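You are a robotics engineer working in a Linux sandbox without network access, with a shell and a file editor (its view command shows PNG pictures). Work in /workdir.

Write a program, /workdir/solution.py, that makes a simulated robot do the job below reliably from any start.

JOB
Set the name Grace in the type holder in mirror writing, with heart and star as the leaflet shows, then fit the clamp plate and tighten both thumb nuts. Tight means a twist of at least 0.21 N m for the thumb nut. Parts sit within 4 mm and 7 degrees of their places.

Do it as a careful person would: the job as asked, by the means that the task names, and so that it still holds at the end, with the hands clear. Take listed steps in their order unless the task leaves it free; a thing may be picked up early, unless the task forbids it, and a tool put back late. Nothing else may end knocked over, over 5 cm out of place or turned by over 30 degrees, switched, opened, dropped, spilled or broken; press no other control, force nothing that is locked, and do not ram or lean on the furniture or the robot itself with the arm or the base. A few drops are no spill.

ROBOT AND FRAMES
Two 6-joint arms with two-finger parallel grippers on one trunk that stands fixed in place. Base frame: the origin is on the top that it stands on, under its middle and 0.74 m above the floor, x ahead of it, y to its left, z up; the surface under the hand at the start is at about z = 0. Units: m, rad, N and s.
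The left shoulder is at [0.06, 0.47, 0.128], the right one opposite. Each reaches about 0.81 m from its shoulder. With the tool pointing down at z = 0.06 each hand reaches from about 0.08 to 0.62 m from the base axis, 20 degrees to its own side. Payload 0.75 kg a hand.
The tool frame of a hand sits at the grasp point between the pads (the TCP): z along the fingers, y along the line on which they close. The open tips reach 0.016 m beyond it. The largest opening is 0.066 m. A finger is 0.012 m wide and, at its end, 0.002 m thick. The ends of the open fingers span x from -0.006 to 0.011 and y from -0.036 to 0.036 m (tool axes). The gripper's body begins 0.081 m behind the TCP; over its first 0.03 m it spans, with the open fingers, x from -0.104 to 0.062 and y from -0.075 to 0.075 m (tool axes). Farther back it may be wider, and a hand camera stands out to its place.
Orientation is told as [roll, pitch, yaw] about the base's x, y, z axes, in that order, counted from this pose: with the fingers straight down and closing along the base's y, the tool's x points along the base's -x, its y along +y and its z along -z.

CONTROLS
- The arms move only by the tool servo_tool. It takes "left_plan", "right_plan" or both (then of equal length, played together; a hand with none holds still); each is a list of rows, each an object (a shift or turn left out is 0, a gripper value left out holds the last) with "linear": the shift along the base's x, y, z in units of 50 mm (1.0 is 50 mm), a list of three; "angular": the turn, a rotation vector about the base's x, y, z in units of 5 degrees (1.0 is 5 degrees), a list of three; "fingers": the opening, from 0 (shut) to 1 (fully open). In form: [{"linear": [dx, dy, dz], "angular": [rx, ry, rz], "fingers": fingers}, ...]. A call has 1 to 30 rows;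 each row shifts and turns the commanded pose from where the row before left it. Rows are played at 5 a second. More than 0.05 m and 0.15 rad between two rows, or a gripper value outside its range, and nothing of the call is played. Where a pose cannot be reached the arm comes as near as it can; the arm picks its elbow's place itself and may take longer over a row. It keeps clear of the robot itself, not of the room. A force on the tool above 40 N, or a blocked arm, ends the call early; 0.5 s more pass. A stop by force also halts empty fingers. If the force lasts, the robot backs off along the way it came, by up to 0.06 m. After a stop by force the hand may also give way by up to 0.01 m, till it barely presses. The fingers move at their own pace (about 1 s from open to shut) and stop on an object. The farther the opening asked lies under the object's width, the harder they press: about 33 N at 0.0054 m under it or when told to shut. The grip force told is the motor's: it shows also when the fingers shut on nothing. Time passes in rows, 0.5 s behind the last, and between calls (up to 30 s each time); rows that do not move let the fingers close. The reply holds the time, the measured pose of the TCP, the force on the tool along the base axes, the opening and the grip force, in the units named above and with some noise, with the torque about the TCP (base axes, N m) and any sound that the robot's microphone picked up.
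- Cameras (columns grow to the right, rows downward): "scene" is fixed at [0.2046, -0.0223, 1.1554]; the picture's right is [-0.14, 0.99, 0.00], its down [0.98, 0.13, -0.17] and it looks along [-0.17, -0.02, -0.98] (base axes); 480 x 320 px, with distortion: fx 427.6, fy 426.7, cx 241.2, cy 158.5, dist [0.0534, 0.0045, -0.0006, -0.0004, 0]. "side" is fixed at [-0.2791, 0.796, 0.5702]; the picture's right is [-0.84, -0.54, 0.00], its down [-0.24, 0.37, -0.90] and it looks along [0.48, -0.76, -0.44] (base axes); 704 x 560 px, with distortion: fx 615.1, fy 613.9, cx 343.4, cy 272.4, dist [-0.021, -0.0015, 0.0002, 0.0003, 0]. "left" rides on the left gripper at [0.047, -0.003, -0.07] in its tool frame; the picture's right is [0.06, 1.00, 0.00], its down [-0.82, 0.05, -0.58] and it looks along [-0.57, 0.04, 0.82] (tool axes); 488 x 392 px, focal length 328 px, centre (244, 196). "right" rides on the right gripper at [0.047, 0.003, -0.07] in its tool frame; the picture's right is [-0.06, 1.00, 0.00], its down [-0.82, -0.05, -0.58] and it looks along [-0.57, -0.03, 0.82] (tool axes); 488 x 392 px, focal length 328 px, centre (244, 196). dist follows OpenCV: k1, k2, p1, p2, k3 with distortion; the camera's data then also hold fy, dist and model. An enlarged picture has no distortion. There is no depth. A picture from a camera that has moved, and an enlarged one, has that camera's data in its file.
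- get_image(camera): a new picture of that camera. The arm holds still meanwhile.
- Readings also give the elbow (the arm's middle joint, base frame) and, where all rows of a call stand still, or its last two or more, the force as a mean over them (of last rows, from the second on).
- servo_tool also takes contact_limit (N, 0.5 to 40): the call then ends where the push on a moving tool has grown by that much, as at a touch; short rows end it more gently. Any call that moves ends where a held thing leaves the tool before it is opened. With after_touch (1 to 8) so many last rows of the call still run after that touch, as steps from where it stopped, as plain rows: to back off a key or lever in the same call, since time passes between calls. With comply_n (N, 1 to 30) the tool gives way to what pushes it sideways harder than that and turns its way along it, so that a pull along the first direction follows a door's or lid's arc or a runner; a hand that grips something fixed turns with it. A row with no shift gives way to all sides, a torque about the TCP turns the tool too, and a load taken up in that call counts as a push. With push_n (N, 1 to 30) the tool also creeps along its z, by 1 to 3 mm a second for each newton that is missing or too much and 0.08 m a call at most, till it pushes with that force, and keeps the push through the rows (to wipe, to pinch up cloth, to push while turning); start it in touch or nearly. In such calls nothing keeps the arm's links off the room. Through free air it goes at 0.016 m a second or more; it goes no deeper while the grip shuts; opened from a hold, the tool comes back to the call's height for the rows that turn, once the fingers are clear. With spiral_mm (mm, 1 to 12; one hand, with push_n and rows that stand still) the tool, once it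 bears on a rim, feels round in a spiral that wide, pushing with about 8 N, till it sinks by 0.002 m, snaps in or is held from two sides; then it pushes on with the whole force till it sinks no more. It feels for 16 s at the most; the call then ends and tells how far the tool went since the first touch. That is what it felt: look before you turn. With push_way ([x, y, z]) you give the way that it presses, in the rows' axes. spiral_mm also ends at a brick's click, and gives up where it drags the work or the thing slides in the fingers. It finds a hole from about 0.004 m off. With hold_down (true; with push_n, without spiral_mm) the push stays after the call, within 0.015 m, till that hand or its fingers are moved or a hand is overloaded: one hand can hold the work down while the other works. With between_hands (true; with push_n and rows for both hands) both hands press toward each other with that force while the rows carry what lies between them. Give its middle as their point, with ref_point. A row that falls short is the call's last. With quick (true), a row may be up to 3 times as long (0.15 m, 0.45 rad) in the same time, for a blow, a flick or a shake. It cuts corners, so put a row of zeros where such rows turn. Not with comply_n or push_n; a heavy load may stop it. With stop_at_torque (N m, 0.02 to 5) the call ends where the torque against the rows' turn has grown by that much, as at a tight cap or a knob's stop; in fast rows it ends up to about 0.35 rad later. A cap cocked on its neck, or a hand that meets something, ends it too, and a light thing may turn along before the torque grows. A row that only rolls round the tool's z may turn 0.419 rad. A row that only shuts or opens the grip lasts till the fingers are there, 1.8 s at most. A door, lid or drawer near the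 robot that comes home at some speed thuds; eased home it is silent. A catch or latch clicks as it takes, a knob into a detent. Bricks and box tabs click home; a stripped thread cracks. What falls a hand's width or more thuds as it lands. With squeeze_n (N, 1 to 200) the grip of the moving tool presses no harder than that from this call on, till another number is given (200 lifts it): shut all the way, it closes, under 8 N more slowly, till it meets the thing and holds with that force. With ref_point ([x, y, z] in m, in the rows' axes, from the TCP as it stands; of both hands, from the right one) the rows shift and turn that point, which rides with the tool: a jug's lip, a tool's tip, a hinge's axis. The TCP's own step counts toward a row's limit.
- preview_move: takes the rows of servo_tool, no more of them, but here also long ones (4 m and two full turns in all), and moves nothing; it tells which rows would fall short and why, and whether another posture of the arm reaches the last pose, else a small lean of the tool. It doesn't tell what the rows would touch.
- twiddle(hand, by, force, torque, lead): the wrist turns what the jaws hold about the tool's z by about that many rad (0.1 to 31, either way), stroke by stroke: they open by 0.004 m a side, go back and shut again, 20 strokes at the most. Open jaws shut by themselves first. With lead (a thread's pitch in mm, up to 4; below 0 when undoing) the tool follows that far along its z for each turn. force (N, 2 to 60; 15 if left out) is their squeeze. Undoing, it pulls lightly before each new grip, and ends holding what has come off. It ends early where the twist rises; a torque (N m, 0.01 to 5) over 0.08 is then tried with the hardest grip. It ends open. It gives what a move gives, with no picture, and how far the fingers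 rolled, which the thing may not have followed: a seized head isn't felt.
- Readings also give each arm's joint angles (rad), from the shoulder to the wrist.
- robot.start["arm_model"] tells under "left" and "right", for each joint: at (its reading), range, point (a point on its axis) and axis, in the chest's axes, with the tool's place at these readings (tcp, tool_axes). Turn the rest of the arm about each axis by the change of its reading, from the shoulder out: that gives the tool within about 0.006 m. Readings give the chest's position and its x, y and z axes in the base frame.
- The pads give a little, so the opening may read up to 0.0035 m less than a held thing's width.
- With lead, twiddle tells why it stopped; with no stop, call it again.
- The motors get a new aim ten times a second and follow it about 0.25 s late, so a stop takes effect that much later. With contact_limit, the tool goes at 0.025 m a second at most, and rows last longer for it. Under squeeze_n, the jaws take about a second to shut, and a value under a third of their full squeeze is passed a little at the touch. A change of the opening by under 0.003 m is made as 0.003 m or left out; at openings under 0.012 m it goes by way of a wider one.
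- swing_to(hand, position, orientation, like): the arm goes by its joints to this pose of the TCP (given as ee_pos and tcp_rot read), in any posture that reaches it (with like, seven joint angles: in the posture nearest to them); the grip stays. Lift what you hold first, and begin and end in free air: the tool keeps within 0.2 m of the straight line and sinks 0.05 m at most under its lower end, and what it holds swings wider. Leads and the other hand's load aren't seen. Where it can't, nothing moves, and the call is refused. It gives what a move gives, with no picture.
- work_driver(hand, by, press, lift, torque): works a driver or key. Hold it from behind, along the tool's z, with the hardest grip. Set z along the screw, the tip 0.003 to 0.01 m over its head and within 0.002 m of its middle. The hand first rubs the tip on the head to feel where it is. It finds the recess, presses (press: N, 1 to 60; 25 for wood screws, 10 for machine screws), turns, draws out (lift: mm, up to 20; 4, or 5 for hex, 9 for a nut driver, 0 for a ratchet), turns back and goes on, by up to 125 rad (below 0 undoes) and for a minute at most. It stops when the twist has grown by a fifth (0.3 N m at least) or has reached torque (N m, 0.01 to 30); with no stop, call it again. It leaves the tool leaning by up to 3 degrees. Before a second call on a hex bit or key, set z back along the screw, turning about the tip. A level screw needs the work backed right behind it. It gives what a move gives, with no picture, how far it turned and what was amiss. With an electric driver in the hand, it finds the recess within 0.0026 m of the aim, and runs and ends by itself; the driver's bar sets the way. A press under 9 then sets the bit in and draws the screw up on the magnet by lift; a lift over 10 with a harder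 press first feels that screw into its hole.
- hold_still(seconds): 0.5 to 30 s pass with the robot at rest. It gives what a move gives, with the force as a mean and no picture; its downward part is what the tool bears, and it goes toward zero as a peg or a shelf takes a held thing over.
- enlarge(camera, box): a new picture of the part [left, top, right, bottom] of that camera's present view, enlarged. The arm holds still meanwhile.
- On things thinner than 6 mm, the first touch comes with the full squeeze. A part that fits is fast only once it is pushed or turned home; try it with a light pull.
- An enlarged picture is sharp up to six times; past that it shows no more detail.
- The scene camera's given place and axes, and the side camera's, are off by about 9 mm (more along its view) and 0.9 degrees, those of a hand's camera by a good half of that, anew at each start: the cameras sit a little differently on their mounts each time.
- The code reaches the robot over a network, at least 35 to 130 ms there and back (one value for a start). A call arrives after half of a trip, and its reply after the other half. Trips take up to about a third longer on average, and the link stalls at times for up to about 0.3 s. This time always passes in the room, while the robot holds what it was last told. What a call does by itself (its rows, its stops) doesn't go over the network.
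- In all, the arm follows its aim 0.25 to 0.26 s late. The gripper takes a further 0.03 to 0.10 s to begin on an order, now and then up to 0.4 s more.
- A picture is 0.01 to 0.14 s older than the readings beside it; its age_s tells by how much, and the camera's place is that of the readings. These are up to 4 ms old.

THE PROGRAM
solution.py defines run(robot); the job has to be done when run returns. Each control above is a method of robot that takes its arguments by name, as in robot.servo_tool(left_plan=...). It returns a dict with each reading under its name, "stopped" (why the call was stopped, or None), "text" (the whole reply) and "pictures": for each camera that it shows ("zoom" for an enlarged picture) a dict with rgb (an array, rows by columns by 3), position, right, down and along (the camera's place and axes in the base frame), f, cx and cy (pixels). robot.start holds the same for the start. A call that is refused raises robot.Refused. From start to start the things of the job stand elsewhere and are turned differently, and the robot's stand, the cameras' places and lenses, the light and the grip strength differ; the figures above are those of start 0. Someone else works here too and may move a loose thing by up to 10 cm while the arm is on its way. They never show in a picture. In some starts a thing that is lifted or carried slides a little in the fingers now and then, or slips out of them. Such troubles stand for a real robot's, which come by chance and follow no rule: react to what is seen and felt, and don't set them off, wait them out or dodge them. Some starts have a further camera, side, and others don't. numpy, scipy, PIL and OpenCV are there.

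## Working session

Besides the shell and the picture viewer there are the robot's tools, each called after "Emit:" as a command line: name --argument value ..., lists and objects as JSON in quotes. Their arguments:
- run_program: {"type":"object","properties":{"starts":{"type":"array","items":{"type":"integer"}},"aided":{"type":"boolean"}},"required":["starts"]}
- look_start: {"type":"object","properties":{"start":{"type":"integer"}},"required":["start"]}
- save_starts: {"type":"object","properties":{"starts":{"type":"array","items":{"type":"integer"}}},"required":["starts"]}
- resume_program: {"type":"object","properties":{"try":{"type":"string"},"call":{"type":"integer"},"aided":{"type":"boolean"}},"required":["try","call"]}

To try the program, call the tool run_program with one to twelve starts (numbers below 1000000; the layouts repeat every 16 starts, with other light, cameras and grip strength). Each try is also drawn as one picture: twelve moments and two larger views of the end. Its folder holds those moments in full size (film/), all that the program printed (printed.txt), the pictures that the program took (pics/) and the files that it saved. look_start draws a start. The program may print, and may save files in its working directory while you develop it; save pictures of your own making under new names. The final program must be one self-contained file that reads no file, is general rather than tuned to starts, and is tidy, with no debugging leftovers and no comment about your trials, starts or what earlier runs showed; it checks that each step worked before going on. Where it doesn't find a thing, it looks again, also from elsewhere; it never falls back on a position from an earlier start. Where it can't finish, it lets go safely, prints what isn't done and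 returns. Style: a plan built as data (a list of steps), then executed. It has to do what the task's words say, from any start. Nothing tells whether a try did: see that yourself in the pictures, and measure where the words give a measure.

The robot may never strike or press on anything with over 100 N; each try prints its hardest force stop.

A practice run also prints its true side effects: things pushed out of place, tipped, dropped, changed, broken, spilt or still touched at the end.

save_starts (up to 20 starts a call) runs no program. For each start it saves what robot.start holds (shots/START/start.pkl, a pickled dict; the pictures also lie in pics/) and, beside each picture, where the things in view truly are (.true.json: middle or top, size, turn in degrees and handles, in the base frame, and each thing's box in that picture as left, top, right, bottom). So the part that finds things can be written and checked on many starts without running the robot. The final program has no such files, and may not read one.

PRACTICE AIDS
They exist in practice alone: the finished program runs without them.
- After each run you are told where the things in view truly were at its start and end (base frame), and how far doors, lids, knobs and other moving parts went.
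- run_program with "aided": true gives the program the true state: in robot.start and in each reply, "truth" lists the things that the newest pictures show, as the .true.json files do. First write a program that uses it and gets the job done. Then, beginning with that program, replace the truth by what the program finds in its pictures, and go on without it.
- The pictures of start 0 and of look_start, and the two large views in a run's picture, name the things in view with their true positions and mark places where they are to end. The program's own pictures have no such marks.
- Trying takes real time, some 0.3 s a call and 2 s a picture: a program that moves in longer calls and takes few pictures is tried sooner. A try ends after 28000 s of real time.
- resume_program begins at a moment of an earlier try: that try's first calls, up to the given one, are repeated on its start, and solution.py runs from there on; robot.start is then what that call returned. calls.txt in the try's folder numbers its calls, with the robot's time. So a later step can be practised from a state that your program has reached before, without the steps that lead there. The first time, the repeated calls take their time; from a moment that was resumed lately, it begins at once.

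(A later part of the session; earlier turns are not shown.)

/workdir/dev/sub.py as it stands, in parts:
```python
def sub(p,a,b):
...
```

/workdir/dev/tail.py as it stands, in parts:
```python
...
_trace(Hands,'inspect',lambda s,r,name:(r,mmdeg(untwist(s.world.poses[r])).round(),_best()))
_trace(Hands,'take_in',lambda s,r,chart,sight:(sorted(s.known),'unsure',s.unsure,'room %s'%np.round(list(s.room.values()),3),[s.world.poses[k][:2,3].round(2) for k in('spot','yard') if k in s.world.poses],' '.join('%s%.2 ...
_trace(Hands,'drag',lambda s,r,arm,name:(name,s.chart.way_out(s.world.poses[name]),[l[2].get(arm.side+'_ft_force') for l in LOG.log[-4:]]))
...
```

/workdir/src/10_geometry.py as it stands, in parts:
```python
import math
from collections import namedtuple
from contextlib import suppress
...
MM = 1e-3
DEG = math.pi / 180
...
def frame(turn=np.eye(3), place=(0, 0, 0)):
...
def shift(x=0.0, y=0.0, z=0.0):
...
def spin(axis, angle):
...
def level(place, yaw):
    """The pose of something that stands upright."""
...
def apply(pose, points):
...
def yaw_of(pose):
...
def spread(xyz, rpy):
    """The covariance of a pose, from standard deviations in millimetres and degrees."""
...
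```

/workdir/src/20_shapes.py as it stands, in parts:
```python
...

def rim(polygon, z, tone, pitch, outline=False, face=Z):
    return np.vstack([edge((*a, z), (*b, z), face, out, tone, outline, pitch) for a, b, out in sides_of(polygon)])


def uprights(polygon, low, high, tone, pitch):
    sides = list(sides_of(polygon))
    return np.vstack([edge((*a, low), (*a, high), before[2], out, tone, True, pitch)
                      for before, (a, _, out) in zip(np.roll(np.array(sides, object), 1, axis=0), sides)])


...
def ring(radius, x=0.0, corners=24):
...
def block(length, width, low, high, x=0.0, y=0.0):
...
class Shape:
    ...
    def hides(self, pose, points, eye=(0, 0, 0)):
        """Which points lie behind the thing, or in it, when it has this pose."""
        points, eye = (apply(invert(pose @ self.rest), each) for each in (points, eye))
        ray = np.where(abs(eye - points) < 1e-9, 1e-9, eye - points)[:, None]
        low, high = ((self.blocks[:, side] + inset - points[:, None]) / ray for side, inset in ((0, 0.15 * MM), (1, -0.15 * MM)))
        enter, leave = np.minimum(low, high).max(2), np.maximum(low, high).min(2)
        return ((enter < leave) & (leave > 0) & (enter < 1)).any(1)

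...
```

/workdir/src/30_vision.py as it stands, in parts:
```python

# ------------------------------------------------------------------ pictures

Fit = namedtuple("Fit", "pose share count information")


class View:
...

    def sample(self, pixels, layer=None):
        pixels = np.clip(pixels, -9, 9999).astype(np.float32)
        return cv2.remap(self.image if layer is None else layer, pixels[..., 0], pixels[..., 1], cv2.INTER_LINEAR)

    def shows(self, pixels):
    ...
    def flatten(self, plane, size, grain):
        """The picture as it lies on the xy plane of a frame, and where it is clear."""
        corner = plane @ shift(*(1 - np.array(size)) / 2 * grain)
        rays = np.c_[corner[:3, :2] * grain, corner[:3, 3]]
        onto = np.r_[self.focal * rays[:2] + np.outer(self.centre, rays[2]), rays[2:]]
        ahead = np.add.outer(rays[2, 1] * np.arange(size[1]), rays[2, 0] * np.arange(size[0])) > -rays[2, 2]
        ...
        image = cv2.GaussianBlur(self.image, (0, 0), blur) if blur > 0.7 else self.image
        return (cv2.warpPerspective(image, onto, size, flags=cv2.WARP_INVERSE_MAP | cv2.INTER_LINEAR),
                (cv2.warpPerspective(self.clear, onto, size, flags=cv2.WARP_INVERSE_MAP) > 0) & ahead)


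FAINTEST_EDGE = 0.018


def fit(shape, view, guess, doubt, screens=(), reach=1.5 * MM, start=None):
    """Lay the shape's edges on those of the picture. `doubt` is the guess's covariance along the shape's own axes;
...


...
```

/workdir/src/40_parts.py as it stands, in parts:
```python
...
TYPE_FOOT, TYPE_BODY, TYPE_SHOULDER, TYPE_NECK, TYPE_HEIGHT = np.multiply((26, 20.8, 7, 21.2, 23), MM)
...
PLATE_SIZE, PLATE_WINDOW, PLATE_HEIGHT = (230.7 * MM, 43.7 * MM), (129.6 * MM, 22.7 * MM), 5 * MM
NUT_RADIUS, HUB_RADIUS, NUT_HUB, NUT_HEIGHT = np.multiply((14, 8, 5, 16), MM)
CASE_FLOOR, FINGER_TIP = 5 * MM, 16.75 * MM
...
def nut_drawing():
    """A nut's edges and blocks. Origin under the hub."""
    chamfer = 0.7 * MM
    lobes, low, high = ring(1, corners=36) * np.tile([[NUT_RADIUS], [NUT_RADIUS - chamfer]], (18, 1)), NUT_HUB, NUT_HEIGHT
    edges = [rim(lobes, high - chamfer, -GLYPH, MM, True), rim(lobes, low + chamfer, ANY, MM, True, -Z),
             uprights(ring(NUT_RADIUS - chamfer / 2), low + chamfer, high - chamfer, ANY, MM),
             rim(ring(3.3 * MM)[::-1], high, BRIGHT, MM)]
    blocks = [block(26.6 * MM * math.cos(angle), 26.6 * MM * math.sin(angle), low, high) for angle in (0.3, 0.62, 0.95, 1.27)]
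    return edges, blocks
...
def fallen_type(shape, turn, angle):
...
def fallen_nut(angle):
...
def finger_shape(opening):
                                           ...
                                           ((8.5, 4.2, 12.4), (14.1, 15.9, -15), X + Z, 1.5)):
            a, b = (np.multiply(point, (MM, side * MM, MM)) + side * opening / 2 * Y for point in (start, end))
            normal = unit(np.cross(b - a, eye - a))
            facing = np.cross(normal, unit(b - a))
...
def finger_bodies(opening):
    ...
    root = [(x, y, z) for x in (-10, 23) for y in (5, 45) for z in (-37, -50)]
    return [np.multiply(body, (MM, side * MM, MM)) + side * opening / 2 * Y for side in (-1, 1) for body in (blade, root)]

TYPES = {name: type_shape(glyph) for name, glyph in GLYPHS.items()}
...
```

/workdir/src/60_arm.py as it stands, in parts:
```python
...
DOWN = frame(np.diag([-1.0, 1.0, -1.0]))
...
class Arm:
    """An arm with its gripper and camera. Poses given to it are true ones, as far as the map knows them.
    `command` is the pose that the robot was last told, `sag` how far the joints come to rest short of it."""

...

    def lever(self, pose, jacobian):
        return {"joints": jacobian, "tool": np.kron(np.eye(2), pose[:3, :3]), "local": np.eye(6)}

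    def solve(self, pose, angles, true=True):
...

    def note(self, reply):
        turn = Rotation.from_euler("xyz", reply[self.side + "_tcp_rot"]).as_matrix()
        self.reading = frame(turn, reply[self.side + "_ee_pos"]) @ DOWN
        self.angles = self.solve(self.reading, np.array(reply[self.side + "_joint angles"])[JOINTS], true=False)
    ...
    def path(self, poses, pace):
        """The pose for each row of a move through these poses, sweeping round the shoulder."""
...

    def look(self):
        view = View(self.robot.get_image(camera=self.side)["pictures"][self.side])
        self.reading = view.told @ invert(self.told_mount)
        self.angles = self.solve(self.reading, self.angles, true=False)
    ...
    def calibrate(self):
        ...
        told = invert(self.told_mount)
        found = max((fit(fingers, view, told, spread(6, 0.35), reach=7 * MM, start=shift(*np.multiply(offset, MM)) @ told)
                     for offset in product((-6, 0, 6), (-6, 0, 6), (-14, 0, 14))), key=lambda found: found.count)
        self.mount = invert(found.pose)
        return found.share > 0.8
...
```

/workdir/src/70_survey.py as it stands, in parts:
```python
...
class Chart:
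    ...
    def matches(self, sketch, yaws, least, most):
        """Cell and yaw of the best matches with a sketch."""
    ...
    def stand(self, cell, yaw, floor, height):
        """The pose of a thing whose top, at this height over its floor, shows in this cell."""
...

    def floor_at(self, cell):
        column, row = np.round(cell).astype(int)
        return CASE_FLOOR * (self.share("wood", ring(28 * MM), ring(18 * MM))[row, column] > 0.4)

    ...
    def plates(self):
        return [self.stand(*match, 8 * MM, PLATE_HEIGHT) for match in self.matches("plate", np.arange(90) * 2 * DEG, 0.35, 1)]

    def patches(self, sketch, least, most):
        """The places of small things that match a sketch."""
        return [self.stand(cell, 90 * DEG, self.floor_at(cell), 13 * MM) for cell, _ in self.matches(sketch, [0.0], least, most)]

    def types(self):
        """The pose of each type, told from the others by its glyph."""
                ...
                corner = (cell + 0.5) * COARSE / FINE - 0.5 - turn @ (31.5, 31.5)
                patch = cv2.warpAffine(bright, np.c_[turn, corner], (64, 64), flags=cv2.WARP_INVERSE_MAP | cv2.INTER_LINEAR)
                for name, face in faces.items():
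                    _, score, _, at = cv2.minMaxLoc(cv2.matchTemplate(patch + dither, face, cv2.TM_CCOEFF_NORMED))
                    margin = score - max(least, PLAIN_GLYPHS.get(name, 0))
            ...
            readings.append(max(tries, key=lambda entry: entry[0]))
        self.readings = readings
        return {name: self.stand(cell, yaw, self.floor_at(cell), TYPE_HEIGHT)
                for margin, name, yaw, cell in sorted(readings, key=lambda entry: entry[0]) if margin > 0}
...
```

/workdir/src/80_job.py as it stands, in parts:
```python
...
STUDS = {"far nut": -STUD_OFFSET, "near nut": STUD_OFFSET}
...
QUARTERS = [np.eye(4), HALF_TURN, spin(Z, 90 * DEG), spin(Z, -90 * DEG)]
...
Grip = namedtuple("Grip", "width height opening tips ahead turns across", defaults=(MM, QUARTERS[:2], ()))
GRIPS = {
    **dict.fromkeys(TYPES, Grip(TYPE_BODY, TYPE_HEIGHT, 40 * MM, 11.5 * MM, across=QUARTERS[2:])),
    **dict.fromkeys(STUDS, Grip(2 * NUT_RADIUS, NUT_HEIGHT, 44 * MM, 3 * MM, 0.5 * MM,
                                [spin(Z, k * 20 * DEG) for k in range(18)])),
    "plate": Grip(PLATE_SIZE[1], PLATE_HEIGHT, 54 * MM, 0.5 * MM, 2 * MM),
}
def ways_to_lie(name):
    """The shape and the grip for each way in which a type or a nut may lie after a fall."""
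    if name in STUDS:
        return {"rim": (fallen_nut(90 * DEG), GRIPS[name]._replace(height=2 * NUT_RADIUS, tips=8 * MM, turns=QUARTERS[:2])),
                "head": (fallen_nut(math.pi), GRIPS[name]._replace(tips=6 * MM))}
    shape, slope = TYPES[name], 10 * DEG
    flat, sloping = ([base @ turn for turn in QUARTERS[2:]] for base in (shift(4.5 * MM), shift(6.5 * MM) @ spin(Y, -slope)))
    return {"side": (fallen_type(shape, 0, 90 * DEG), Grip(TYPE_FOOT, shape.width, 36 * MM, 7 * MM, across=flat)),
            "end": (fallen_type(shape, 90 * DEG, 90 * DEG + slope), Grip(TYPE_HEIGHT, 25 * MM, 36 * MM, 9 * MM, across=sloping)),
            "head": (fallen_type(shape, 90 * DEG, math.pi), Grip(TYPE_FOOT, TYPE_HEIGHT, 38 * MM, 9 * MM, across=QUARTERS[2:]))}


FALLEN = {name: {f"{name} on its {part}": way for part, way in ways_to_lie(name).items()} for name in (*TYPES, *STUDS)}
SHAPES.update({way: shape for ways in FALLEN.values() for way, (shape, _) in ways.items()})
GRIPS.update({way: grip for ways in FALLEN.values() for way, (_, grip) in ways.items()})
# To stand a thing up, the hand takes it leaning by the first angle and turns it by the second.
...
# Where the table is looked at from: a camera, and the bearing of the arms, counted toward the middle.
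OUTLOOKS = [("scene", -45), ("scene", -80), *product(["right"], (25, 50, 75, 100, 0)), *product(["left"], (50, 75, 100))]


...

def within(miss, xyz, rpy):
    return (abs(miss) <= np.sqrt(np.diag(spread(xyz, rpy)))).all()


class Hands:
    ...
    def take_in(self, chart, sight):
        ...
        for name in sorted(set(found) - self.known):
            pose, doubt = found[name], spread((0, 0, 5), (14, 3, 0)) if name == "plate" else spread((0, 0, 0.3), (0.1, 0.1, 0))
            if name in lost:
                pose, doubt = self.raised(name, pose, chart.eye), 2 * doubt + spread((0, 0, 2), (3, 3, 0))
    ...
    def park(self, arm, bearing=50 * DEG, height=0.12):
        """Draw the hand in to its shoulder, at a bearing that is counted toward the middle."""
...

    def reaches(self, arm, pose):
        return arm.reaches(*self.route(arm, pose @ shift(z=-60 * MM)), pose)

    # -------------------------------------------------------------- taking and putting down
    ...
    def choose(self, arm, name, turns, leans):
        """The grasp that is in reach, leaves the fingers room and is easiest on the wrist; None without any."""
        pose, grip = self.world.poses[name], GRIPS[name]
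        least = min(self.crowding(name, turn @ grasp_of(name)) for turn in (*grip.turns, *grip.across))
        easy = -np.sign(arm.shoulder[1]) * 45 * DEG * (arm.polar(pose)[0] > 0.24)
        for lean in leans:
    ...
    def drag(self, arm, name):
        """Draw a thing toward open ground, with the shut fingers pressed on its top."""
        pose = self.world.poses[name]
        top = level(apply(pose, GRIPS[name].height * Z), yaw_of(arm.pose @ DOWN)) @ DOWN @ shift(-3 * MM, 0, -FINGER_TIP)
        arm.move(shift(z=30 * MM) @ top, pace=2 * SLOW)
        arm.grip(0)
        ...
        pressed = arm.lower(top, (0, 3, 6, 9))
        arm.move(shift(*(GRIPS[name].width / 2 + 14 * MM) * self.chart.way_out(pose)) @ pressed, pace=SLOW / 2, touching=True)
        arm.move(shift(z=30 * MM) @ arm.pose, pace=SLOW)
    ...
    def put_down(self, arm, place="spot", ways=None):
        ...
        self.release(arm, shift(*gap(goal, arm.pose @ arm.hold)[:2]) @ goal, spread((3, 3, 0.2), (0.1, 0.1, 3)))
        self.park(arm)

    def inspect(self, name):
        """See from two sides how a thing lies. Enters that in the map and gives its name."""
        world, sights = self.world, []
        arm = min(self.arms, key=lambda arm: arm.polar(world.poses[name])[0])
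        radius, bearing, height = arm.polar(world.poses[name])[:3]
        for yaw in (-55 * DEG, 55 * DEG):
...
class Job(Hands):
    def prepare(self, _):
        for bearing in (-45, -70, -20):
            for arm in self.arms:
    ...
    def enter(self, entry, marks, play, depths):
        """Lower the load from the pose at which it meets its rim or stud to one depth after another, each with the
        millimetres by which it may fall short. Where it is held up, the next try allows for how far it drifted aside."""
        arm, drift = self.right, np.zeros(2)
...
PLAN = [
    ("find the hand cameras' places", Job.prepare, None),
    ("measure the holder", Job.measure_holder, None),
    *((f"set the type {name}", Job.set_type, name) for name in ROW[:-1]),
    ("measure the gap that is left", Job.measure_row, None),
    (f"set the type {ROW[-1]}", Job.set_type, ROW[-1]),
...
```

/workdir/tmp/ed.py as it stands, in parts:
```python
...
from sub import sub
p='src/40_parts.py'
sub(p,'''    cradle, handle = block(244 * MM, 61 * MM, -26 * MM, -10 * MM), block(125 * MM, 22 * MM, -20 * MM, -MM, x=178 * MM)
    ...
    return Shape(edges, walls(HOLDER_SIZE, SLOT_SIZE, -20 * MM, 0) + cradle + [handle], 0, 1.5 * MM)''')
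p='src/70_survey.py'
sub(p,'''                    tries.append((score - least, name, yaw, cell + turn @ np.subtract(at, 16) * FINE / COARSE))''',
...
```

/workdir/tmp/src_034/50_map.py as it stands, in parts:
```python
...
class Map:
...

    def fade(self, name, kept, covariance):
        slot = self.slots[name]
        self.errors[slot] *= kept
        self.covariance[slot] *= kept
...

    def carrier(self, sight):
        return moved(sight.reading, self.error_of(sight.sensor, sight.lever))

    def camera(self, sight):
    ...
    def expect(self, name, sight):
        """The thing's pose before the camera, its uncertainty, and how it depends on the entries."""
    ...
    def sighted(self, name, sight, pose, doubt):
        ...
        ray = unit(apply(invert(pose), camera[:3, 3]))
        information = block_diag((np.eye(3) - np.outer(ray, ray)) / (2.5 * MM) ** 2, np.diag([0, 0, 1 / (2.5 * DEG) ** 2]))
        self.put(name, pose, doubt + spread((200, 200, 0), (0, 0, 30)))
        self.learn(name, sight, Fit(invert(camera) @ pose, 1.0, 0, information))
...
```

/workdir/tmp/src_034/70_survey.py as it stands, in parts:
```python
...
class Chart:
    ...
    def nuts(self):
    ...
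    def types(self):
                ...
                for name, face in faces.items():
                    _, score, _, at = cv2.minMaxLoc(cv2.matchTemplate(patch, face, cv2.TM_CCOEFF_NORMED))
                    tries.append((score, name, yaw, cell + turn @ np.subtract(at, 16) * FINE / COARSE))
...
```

```bash
cd /workdir && cp -r src tmp/src_before_tidy && python3 - <<'E'
import sys; sys.path.insert(0,'dev')
from sub import sub
sub('src/10_geometry.py','import math\nfrom collections','''"""Sets the name Grace, with heart and star, in the type holder, fits the clamp plate and tightens both thumb nuts.

The fixed camera finds the things on the table. The hand cameras then lay edge models on them, and one filter keeps
the things' poses together with the errors of the arms. PLAN, at the end, lists the steps; each one checks its own
result and is tried again after trouble. Lengths are in metres, angles in radians."""

import math
from collections''')
sub('src/20_shapes.py','''        low, high = ((self.blocks[:, side] + inset - points[:, None]) / ray for side, inset in ((0, 0.15 * MM), (1, -0.15 * MM)))
''','''        low, high = ((self.blocks[:, side] + inset * MM - points[:, None]) / ray
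                     for side, inset in enumerate((0.15, -0.15)))
''')
sub('src/20_shapes.py','''def rim(polygon, z, tone, pitch, outline=False, face=Z):
''','''def rim(polygon, z, tone, pitch, outline=False, face=Z):
    """The edges round a level face."""
''')
sub('src/20_shapes.py','''def uprights(polygon, low, high, tone, pitch):
''','''def uprights(polygon, low, high, tone, pitch):
    """The upright edges at a polygon's corners."""
''')
sub('src/30_vision.py','\n# ------------------------------------------------------------------ pictures','\n\n# ------------------------------------------------------------------ pictures')
sub('src/30_vision.py','''Fit = namedtuple("Fit", "pose share count information")
''','''# A shape's pose, the share and the count of its edge points that were found, and how firmly they fix that pose.
Fit = namedtuple("Fit", "pose share count information")
FAINTEST_EDGE = 0.018
''')
sub('src/30_vision.py','''FAINTEST_EDGE = 0.018


def fit(''','def fit(')
sub('src/30_vision.py','''    def sample(self, pixels, layer=None):
        pixels = np.clip(pixels, -9, 9999).astype(np.float32)
        return cv2.remap(self.image if layer is None else layer, pixels[..., 0], pixels[..., 1], cv2.INTER_LINEAR)
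''','''    def sample(self, pixels):
        pixels = np.clip(pixels, -9, 9999).astype(np.float32)
        return cv2.remap(self.image, pixels[..., 0], pixels[..., 1], cv2.INTER_LINEAR)
''')
sub('src/40_parts.py','''    chamfer = 0.7 * MM
    lobes, low, high = ring(1, corners=36) * np.tile([[NUT_RADIUS], [NUT_RADIUS - chamfer]], (18, 1)), NUT_HUB, NUT_HEIGHT
''','''    low, high, chamfer, core = NUT_HUB, NUT_HEIGHT, 0.7 * MM, 26.6 * MM
    lobes = ring(1, corners=36) * np.tile([[NUT_RADIUS], [NUT_RADIUS - chamfer]], (18, 1))
''')
sub('src/40_parts.py','block(26.6 * MM * math.cos(angle), 26.6 * MM * math.sin(angle), low, high)','block(core * math.cos(angle), core * math.sin(angle), low, high)')
sub('src/40_parts.py','''side * opening / 2 * Y for side in (-1, 1) for body in (blade, root)]''','''side * opening / 2 * Y
            for side in (-1, 1) for body in (blade, root)]''')
sub('src/50_map.py','''        information = block_diag((np.eye(3) - np.outer(ray, ray)) / (2.5 * MM) ** 2, np.diag([0, 0, 1 / (2.5 * DEG) ** 2]))
''','''        information = block_diag((np.eye(3) - np.outer(ray, ray)) / (2.5 * MM) ** 2, np.diag(Z / (2.5 * DEG) ** 2))
''')
sub('src/50_map.py','''    def fade(self, name, kept, covariance):
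''','''    def fade(self, name, kept, covariance):
        """Keep only this part of what is known of an entry; the rest returns to the given uncertainty."""
''')
sub('src/50_map.py','''    def carrier(self, sight):
''','''    def carrier(self, sight):
        """The true pose of what carried the camera."""
''')
sub('src/60_arm.py','''        found = max((fit(fingers, view, told, spread(6, 0.35), reach=7 * MM, start=shift(*np.multiply(offset, MM)) @ told)
                     for offset in product((-6, 0, 6), (-6, 0, 6), (-14, 0, 14))), key=lambda found: found.count)
''','''        starts = [shift(*np.multiply(offset, MM)) @ told for offset in product((-6, 0, 6), (-6, 0, 6), (-14, 0, 14))]
        fits = [fit(fingers, view, told, spread(6, 0.35), reach=7 * MM, start=start) for start in starts]
        found = max(fits, key=lambda found: found.count)
''')
sub('src/60_arm.py','''    def lever(self, pose, jacobian):
''','''    def lever(self, pose, jacobian):
        """How each of the arm's errors moves the tool."""
''')
sub('src/60_arm.py','''    def note(self, reply):
''','''    def note(self, reply):
        """Take in the readings of a reply."""
''')
sub('src/60_arm.py','''    def look(self):
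''','''    def look(self):
        """A picture by the hand's camera, with the fingers left out."""
''')
sub('src/60_arm.py','''    `command` is the pose that the robot was last told, `sag` how far the joints come to rest short of it."""''','''    `command` is the pose that the robot was last told, `sag` how far the joints come to rest short of it,
    `load` the name of what the fingers hold and `hold` its pose in the tool's frame."""''')
sub('src/70_survey.py','''        return [self.stand(*match, 8 * MM, PLATE_HEIGHT) for match in self.matches("plate", np.arange(90) * 2 * DEG, 0.35, 1)]
''','''        return [self.stand(*match, 8 * MM, PLATE_HEIGHT)
                for match in self.matches("plate", np.arange(90) * 2 * DEG, 0.35, 1)]
''')
sub('src/70_survey.py','''        return [self.stand(cell, 90 * DEG, self.floor_at(cell), 13 * MM) for cell, _ in self.matches(sketch, [0.0], least, most)]
''','''        return [self.stand(cell, 90 * DEG, self.floor_at(cell), 13 * MM)
                for cell, _ in self.matches(sketch, [0.0], least, most)]
''')
sub('src/70_survey.py','''                patch = cv2.warpAffine(bright, np.c_[turn, corner], (64, 64), flags=cv2.WARP_INVERSE_MAP | cv2.INTER_LINEAR)
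''','''                patch = cv2.warpAffine(bright, np.c_[turn, corner], (64, 64), flags=BACKWARD) + dither
''')
sub('src/70_survey.py','cv2.matchTemplate(patch + dither, face','cv2.matchTemplate(patch, face')
sub('src/30_vision.py','FAINTEST_EDGE = 0.018\n','FAINTEST_EDGE = 0.018\nBACKWARD = cv2.WARP_INVERSE_MAP | cv2.INTER_LINEAR\n')
sub('src/30_vision.py','size, flags=cv2.WARP_INVERSE_MAP | cv2.INTER_LINEAR),','size, flags=BACKWARD),')
sub('src/70_survey.py','        self.readings = readings\n','')
sub('src/70_survey.py','''    def floor_at(self, cell):
''','''    def floor_at(self, cell):
        """The level on which a thing in this cell stands: the wooden case or the table."""
''')
sub('src/80_job.py','''    if name in STUDS:
        return {"rim": (fallen_nut(90 * DEG), GRIPS[name]._replace(height=2 * NUT_RADIUS, tips=8 * MM, turns=QUARTERS[:2])),
                "head": (fallen_nut(math.pi), GRIPS[name]._replace(tips=6 * MM))}
    shape, slope = TYPES[name], 10 * DEG
    flat, sloping = ([base @ turn for turn in QUARTERS[2:]] for base in (shift(4.5 * MM), shift(6.5 * MM) @ spin(Y, -slope)))
    return {"side": (fallen_type(shape, 0, 90 * DEG), Grip(TYPE_FOOT, shape.width, 36 * MM, 7 * MM, across=flat)),
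            "end": (fallen_type(shape, 90 * DEG, 90 * DEG + slope), Grip(TYPE_HEIGHT, 25 * MM, 36 * MM, 9 * MM, across=sloping)),
            "head": (fallen_type(shape, 90 * DEG, math.pi), Grip(TYPE_FOOT, TYPE_HEIGHT, 38 * MM, 9 * MM, across=QUARTERS[2:]))}
''','''    if name in STUDS:
        grip = GRIPS[name]
        return {"rim": (fallen_nut(90 * DEG), grip._replace(height=2 * NUT_RADIUS, tips=8 * MM, turns=QUARTERS[:2])),
                "head": (fallen_nut(math.pi), grip._replace(tips=6 * MM))}
    shape, slope, across = TYPES[name], 10 * DEG, QUARTERS[2:]
    flat, sloping = ([base @ turn for turn in across] for base in (shift(4.5 * MM), shift(6.5 * MM) @ spin(Y, -slope)))
    return {"side": (fallen_type(shape, 0, 90 * DEG),
                     Grip(TYPE_FOOT, shape.width, 36 * MM, 7 * MM, across=flat)),
            "end": (fallen_type(shape, 90 * DEG, 90 * DEG + slope),
                    Grip(TYPE_HEIGHT, 25 * MM, 36 * MM, 9 * MM, across=sloping)),
            "head": (fallen_type(shape, 90 * DEG, math.pi),
                     Grip(TYPE_FOOT, TYPE_HEIGHT, 38 * MM, 9 * MM, across=across))}
''')
sub('src/80_job.py','''OUTLOOKS = [("scene", -45), ("scene", -80), *product(["right"], (25, 50, 75, 100, 0)), *product(["left"], (50, 75, 100))]
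''','''OUTLOOKS = [*product(["scene"], (-45, -80)), *product(["right"], (25, 50, 75, 100, 0)),
            *product(["left"], (50, 75, 100))]
''')
sub('src/80_job.py','''            pose, doubt = found[name], spread((0, 0, 5), (14, 3, 0)) if name == "plate" else spread((0, 0, 0.3), (0.1, 0.1, 0))
''','''            pose = found[name]
            doubt = spread((0, 0, 5), (14, 3, 0)) if name == "plate" else spread((0, 0, 0.3), (0.1, 0.1, 0))
''')
sub('src/80_job.py','''        pose = self.world.poses[name]
        top = level(apply(pose, GRIPS[name].height * Z), yaw_of(arm.pose @ DOWN)) @ DOWN @ shift(-3 * MM, 0, -FINGER_TIP)
''','''        pose, grip = self.world.poses[name], GRIPS[name]
        top = level(apply(pose, grip.height * Z), yaw_of(arm.pose @ DOWN)) @ DOWN @ shift(-3 * MM, 0, -FINGER_TIP)
''')
sub('src/80_job.py','''shift(*(GRIPS[name].width / 2 + 14 * MM) * self.chart''','''shift(*(grip.width / 2 + 14 * MM) * self.chart''')
sub('src/80_job.py','''        self.park(arm)

        def trial(way, turn):
            pose, share, evidence = world.poses[name] @ turn, 0.0, 0.0
            for sight, doubt in zip(sights, (world.expect(name, sights[0])[1] + spread((5, 5, 0), (0, 0, 18)), spread(2.5, 3))):
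''','''        self.park(arm)
        doubts = world.expect(name, sights[0])[1] + spread((5, 5, 0), (0, 0, 18)), spread(2.5, 3)

        def trial(way, turn):
            pose, share, evidence = world.poses[name] @ turn, 0.0, 0.0
            for sight, doubt in zip(sights, doubts):
''')
sub('src/80_job.py','''        """Lower the load from the pose at which it meets its rim or stud to one depth after another, each with the
        millimetres by which it may fall short. Where it is held up, the next try allows for how far it drifted aside."""''','''        """Lower the load from the pose at which it meets its rim or stud to one depth after another, each with the
        millimetres by which it may fall short. If it is held up, the next try allows for how far it drifted aside."""''')
sub('src/80_job.py','''def within(miss, xyz, rpy):
''','''def within(miss, xyz, rpy):
    """Whether a miss keeps to so many millimetres and degrees."""
''')
sub('src/80_job.py','''    def prepare(self, _):
''','''    """The steps of the plan. Each takes the name of its part, or None, and raises Trouble if it did not work."""

    def prepare(self, _):
        """Swing the arms out of the fixed camera's view and find how the hand cameras sit."""
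''')
sub('src/80_job.py','''    def reaches(self, arm, pose):
''','''    def reaches(self, arm, pose):
        """Whether the arm can travel to over this pose and come down to it."""
''')
E
awk 'length>120{print FILENAME":"FNR": "length": "$0}' src/*.py; grep -n "sample(" src/*.py dev/*.py | head; ./build.sh dev; sed -i "s/' '.join('%s%.2f'%(r\[1\]\[:2\],r\[0\]+.7) for r in sorted(getattr(chart,'readings',\[\]),key=lambda r:-r\[0\])\[:11\])/''/" dev/tail.py; grep -n "readings" dev/tail.py; ./build.sh dev; ls dev
```

```text
src/30_vision.py:35:    def sample(self, pixels):
src/30_vision.py:61:        colours = sum(self.sample(line + k * aside) for k in (-1, 0, 1)) / 3
1725 solution.py
1725 solution.py
a1.py
a2.py
a3.py
a4.py
a5.py
a6.py
a7.py
a8.py
a9.py
aid.py
at.py
base.py
c1.py
c2.py
c3.py
c4.py
e1.py
e10.py
e11.py
e12.py
e13.py
e14.py
e15.py
e2.py
e3.py
e4.py
e5.py
e6.py
e7.py
e8.py
e9.py
ent.py
f1.py
f2.py
f3.py
f4.py
fake.py
g1.py
g2.py
g3.py
g4.py
g5.py
g6.py
h1.py
h2.py
h3.py
hc.py
i1.py
j1.py
j2.py
k1.py
kin.py
lay.py
lib.py
mont.py
mos.py
n1.py
n2.py
n3.py
n4.py
n5.py
old_job.txt
p1.py
pick.py
refit.py
resume.py
rig.py
s0.py
s1.py
s10.py
s11.py
s12.py
s13.py
s2.py
s3.py
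s4.py
s5.py
s6.py
s7.py
s8.py
s9.py
show.py
sl.py
st.py
sub.py
t1.py
t2.py
t3.py
t4.py
t9.py
tail.py
tr.sh
u1.py
vis0.py
```

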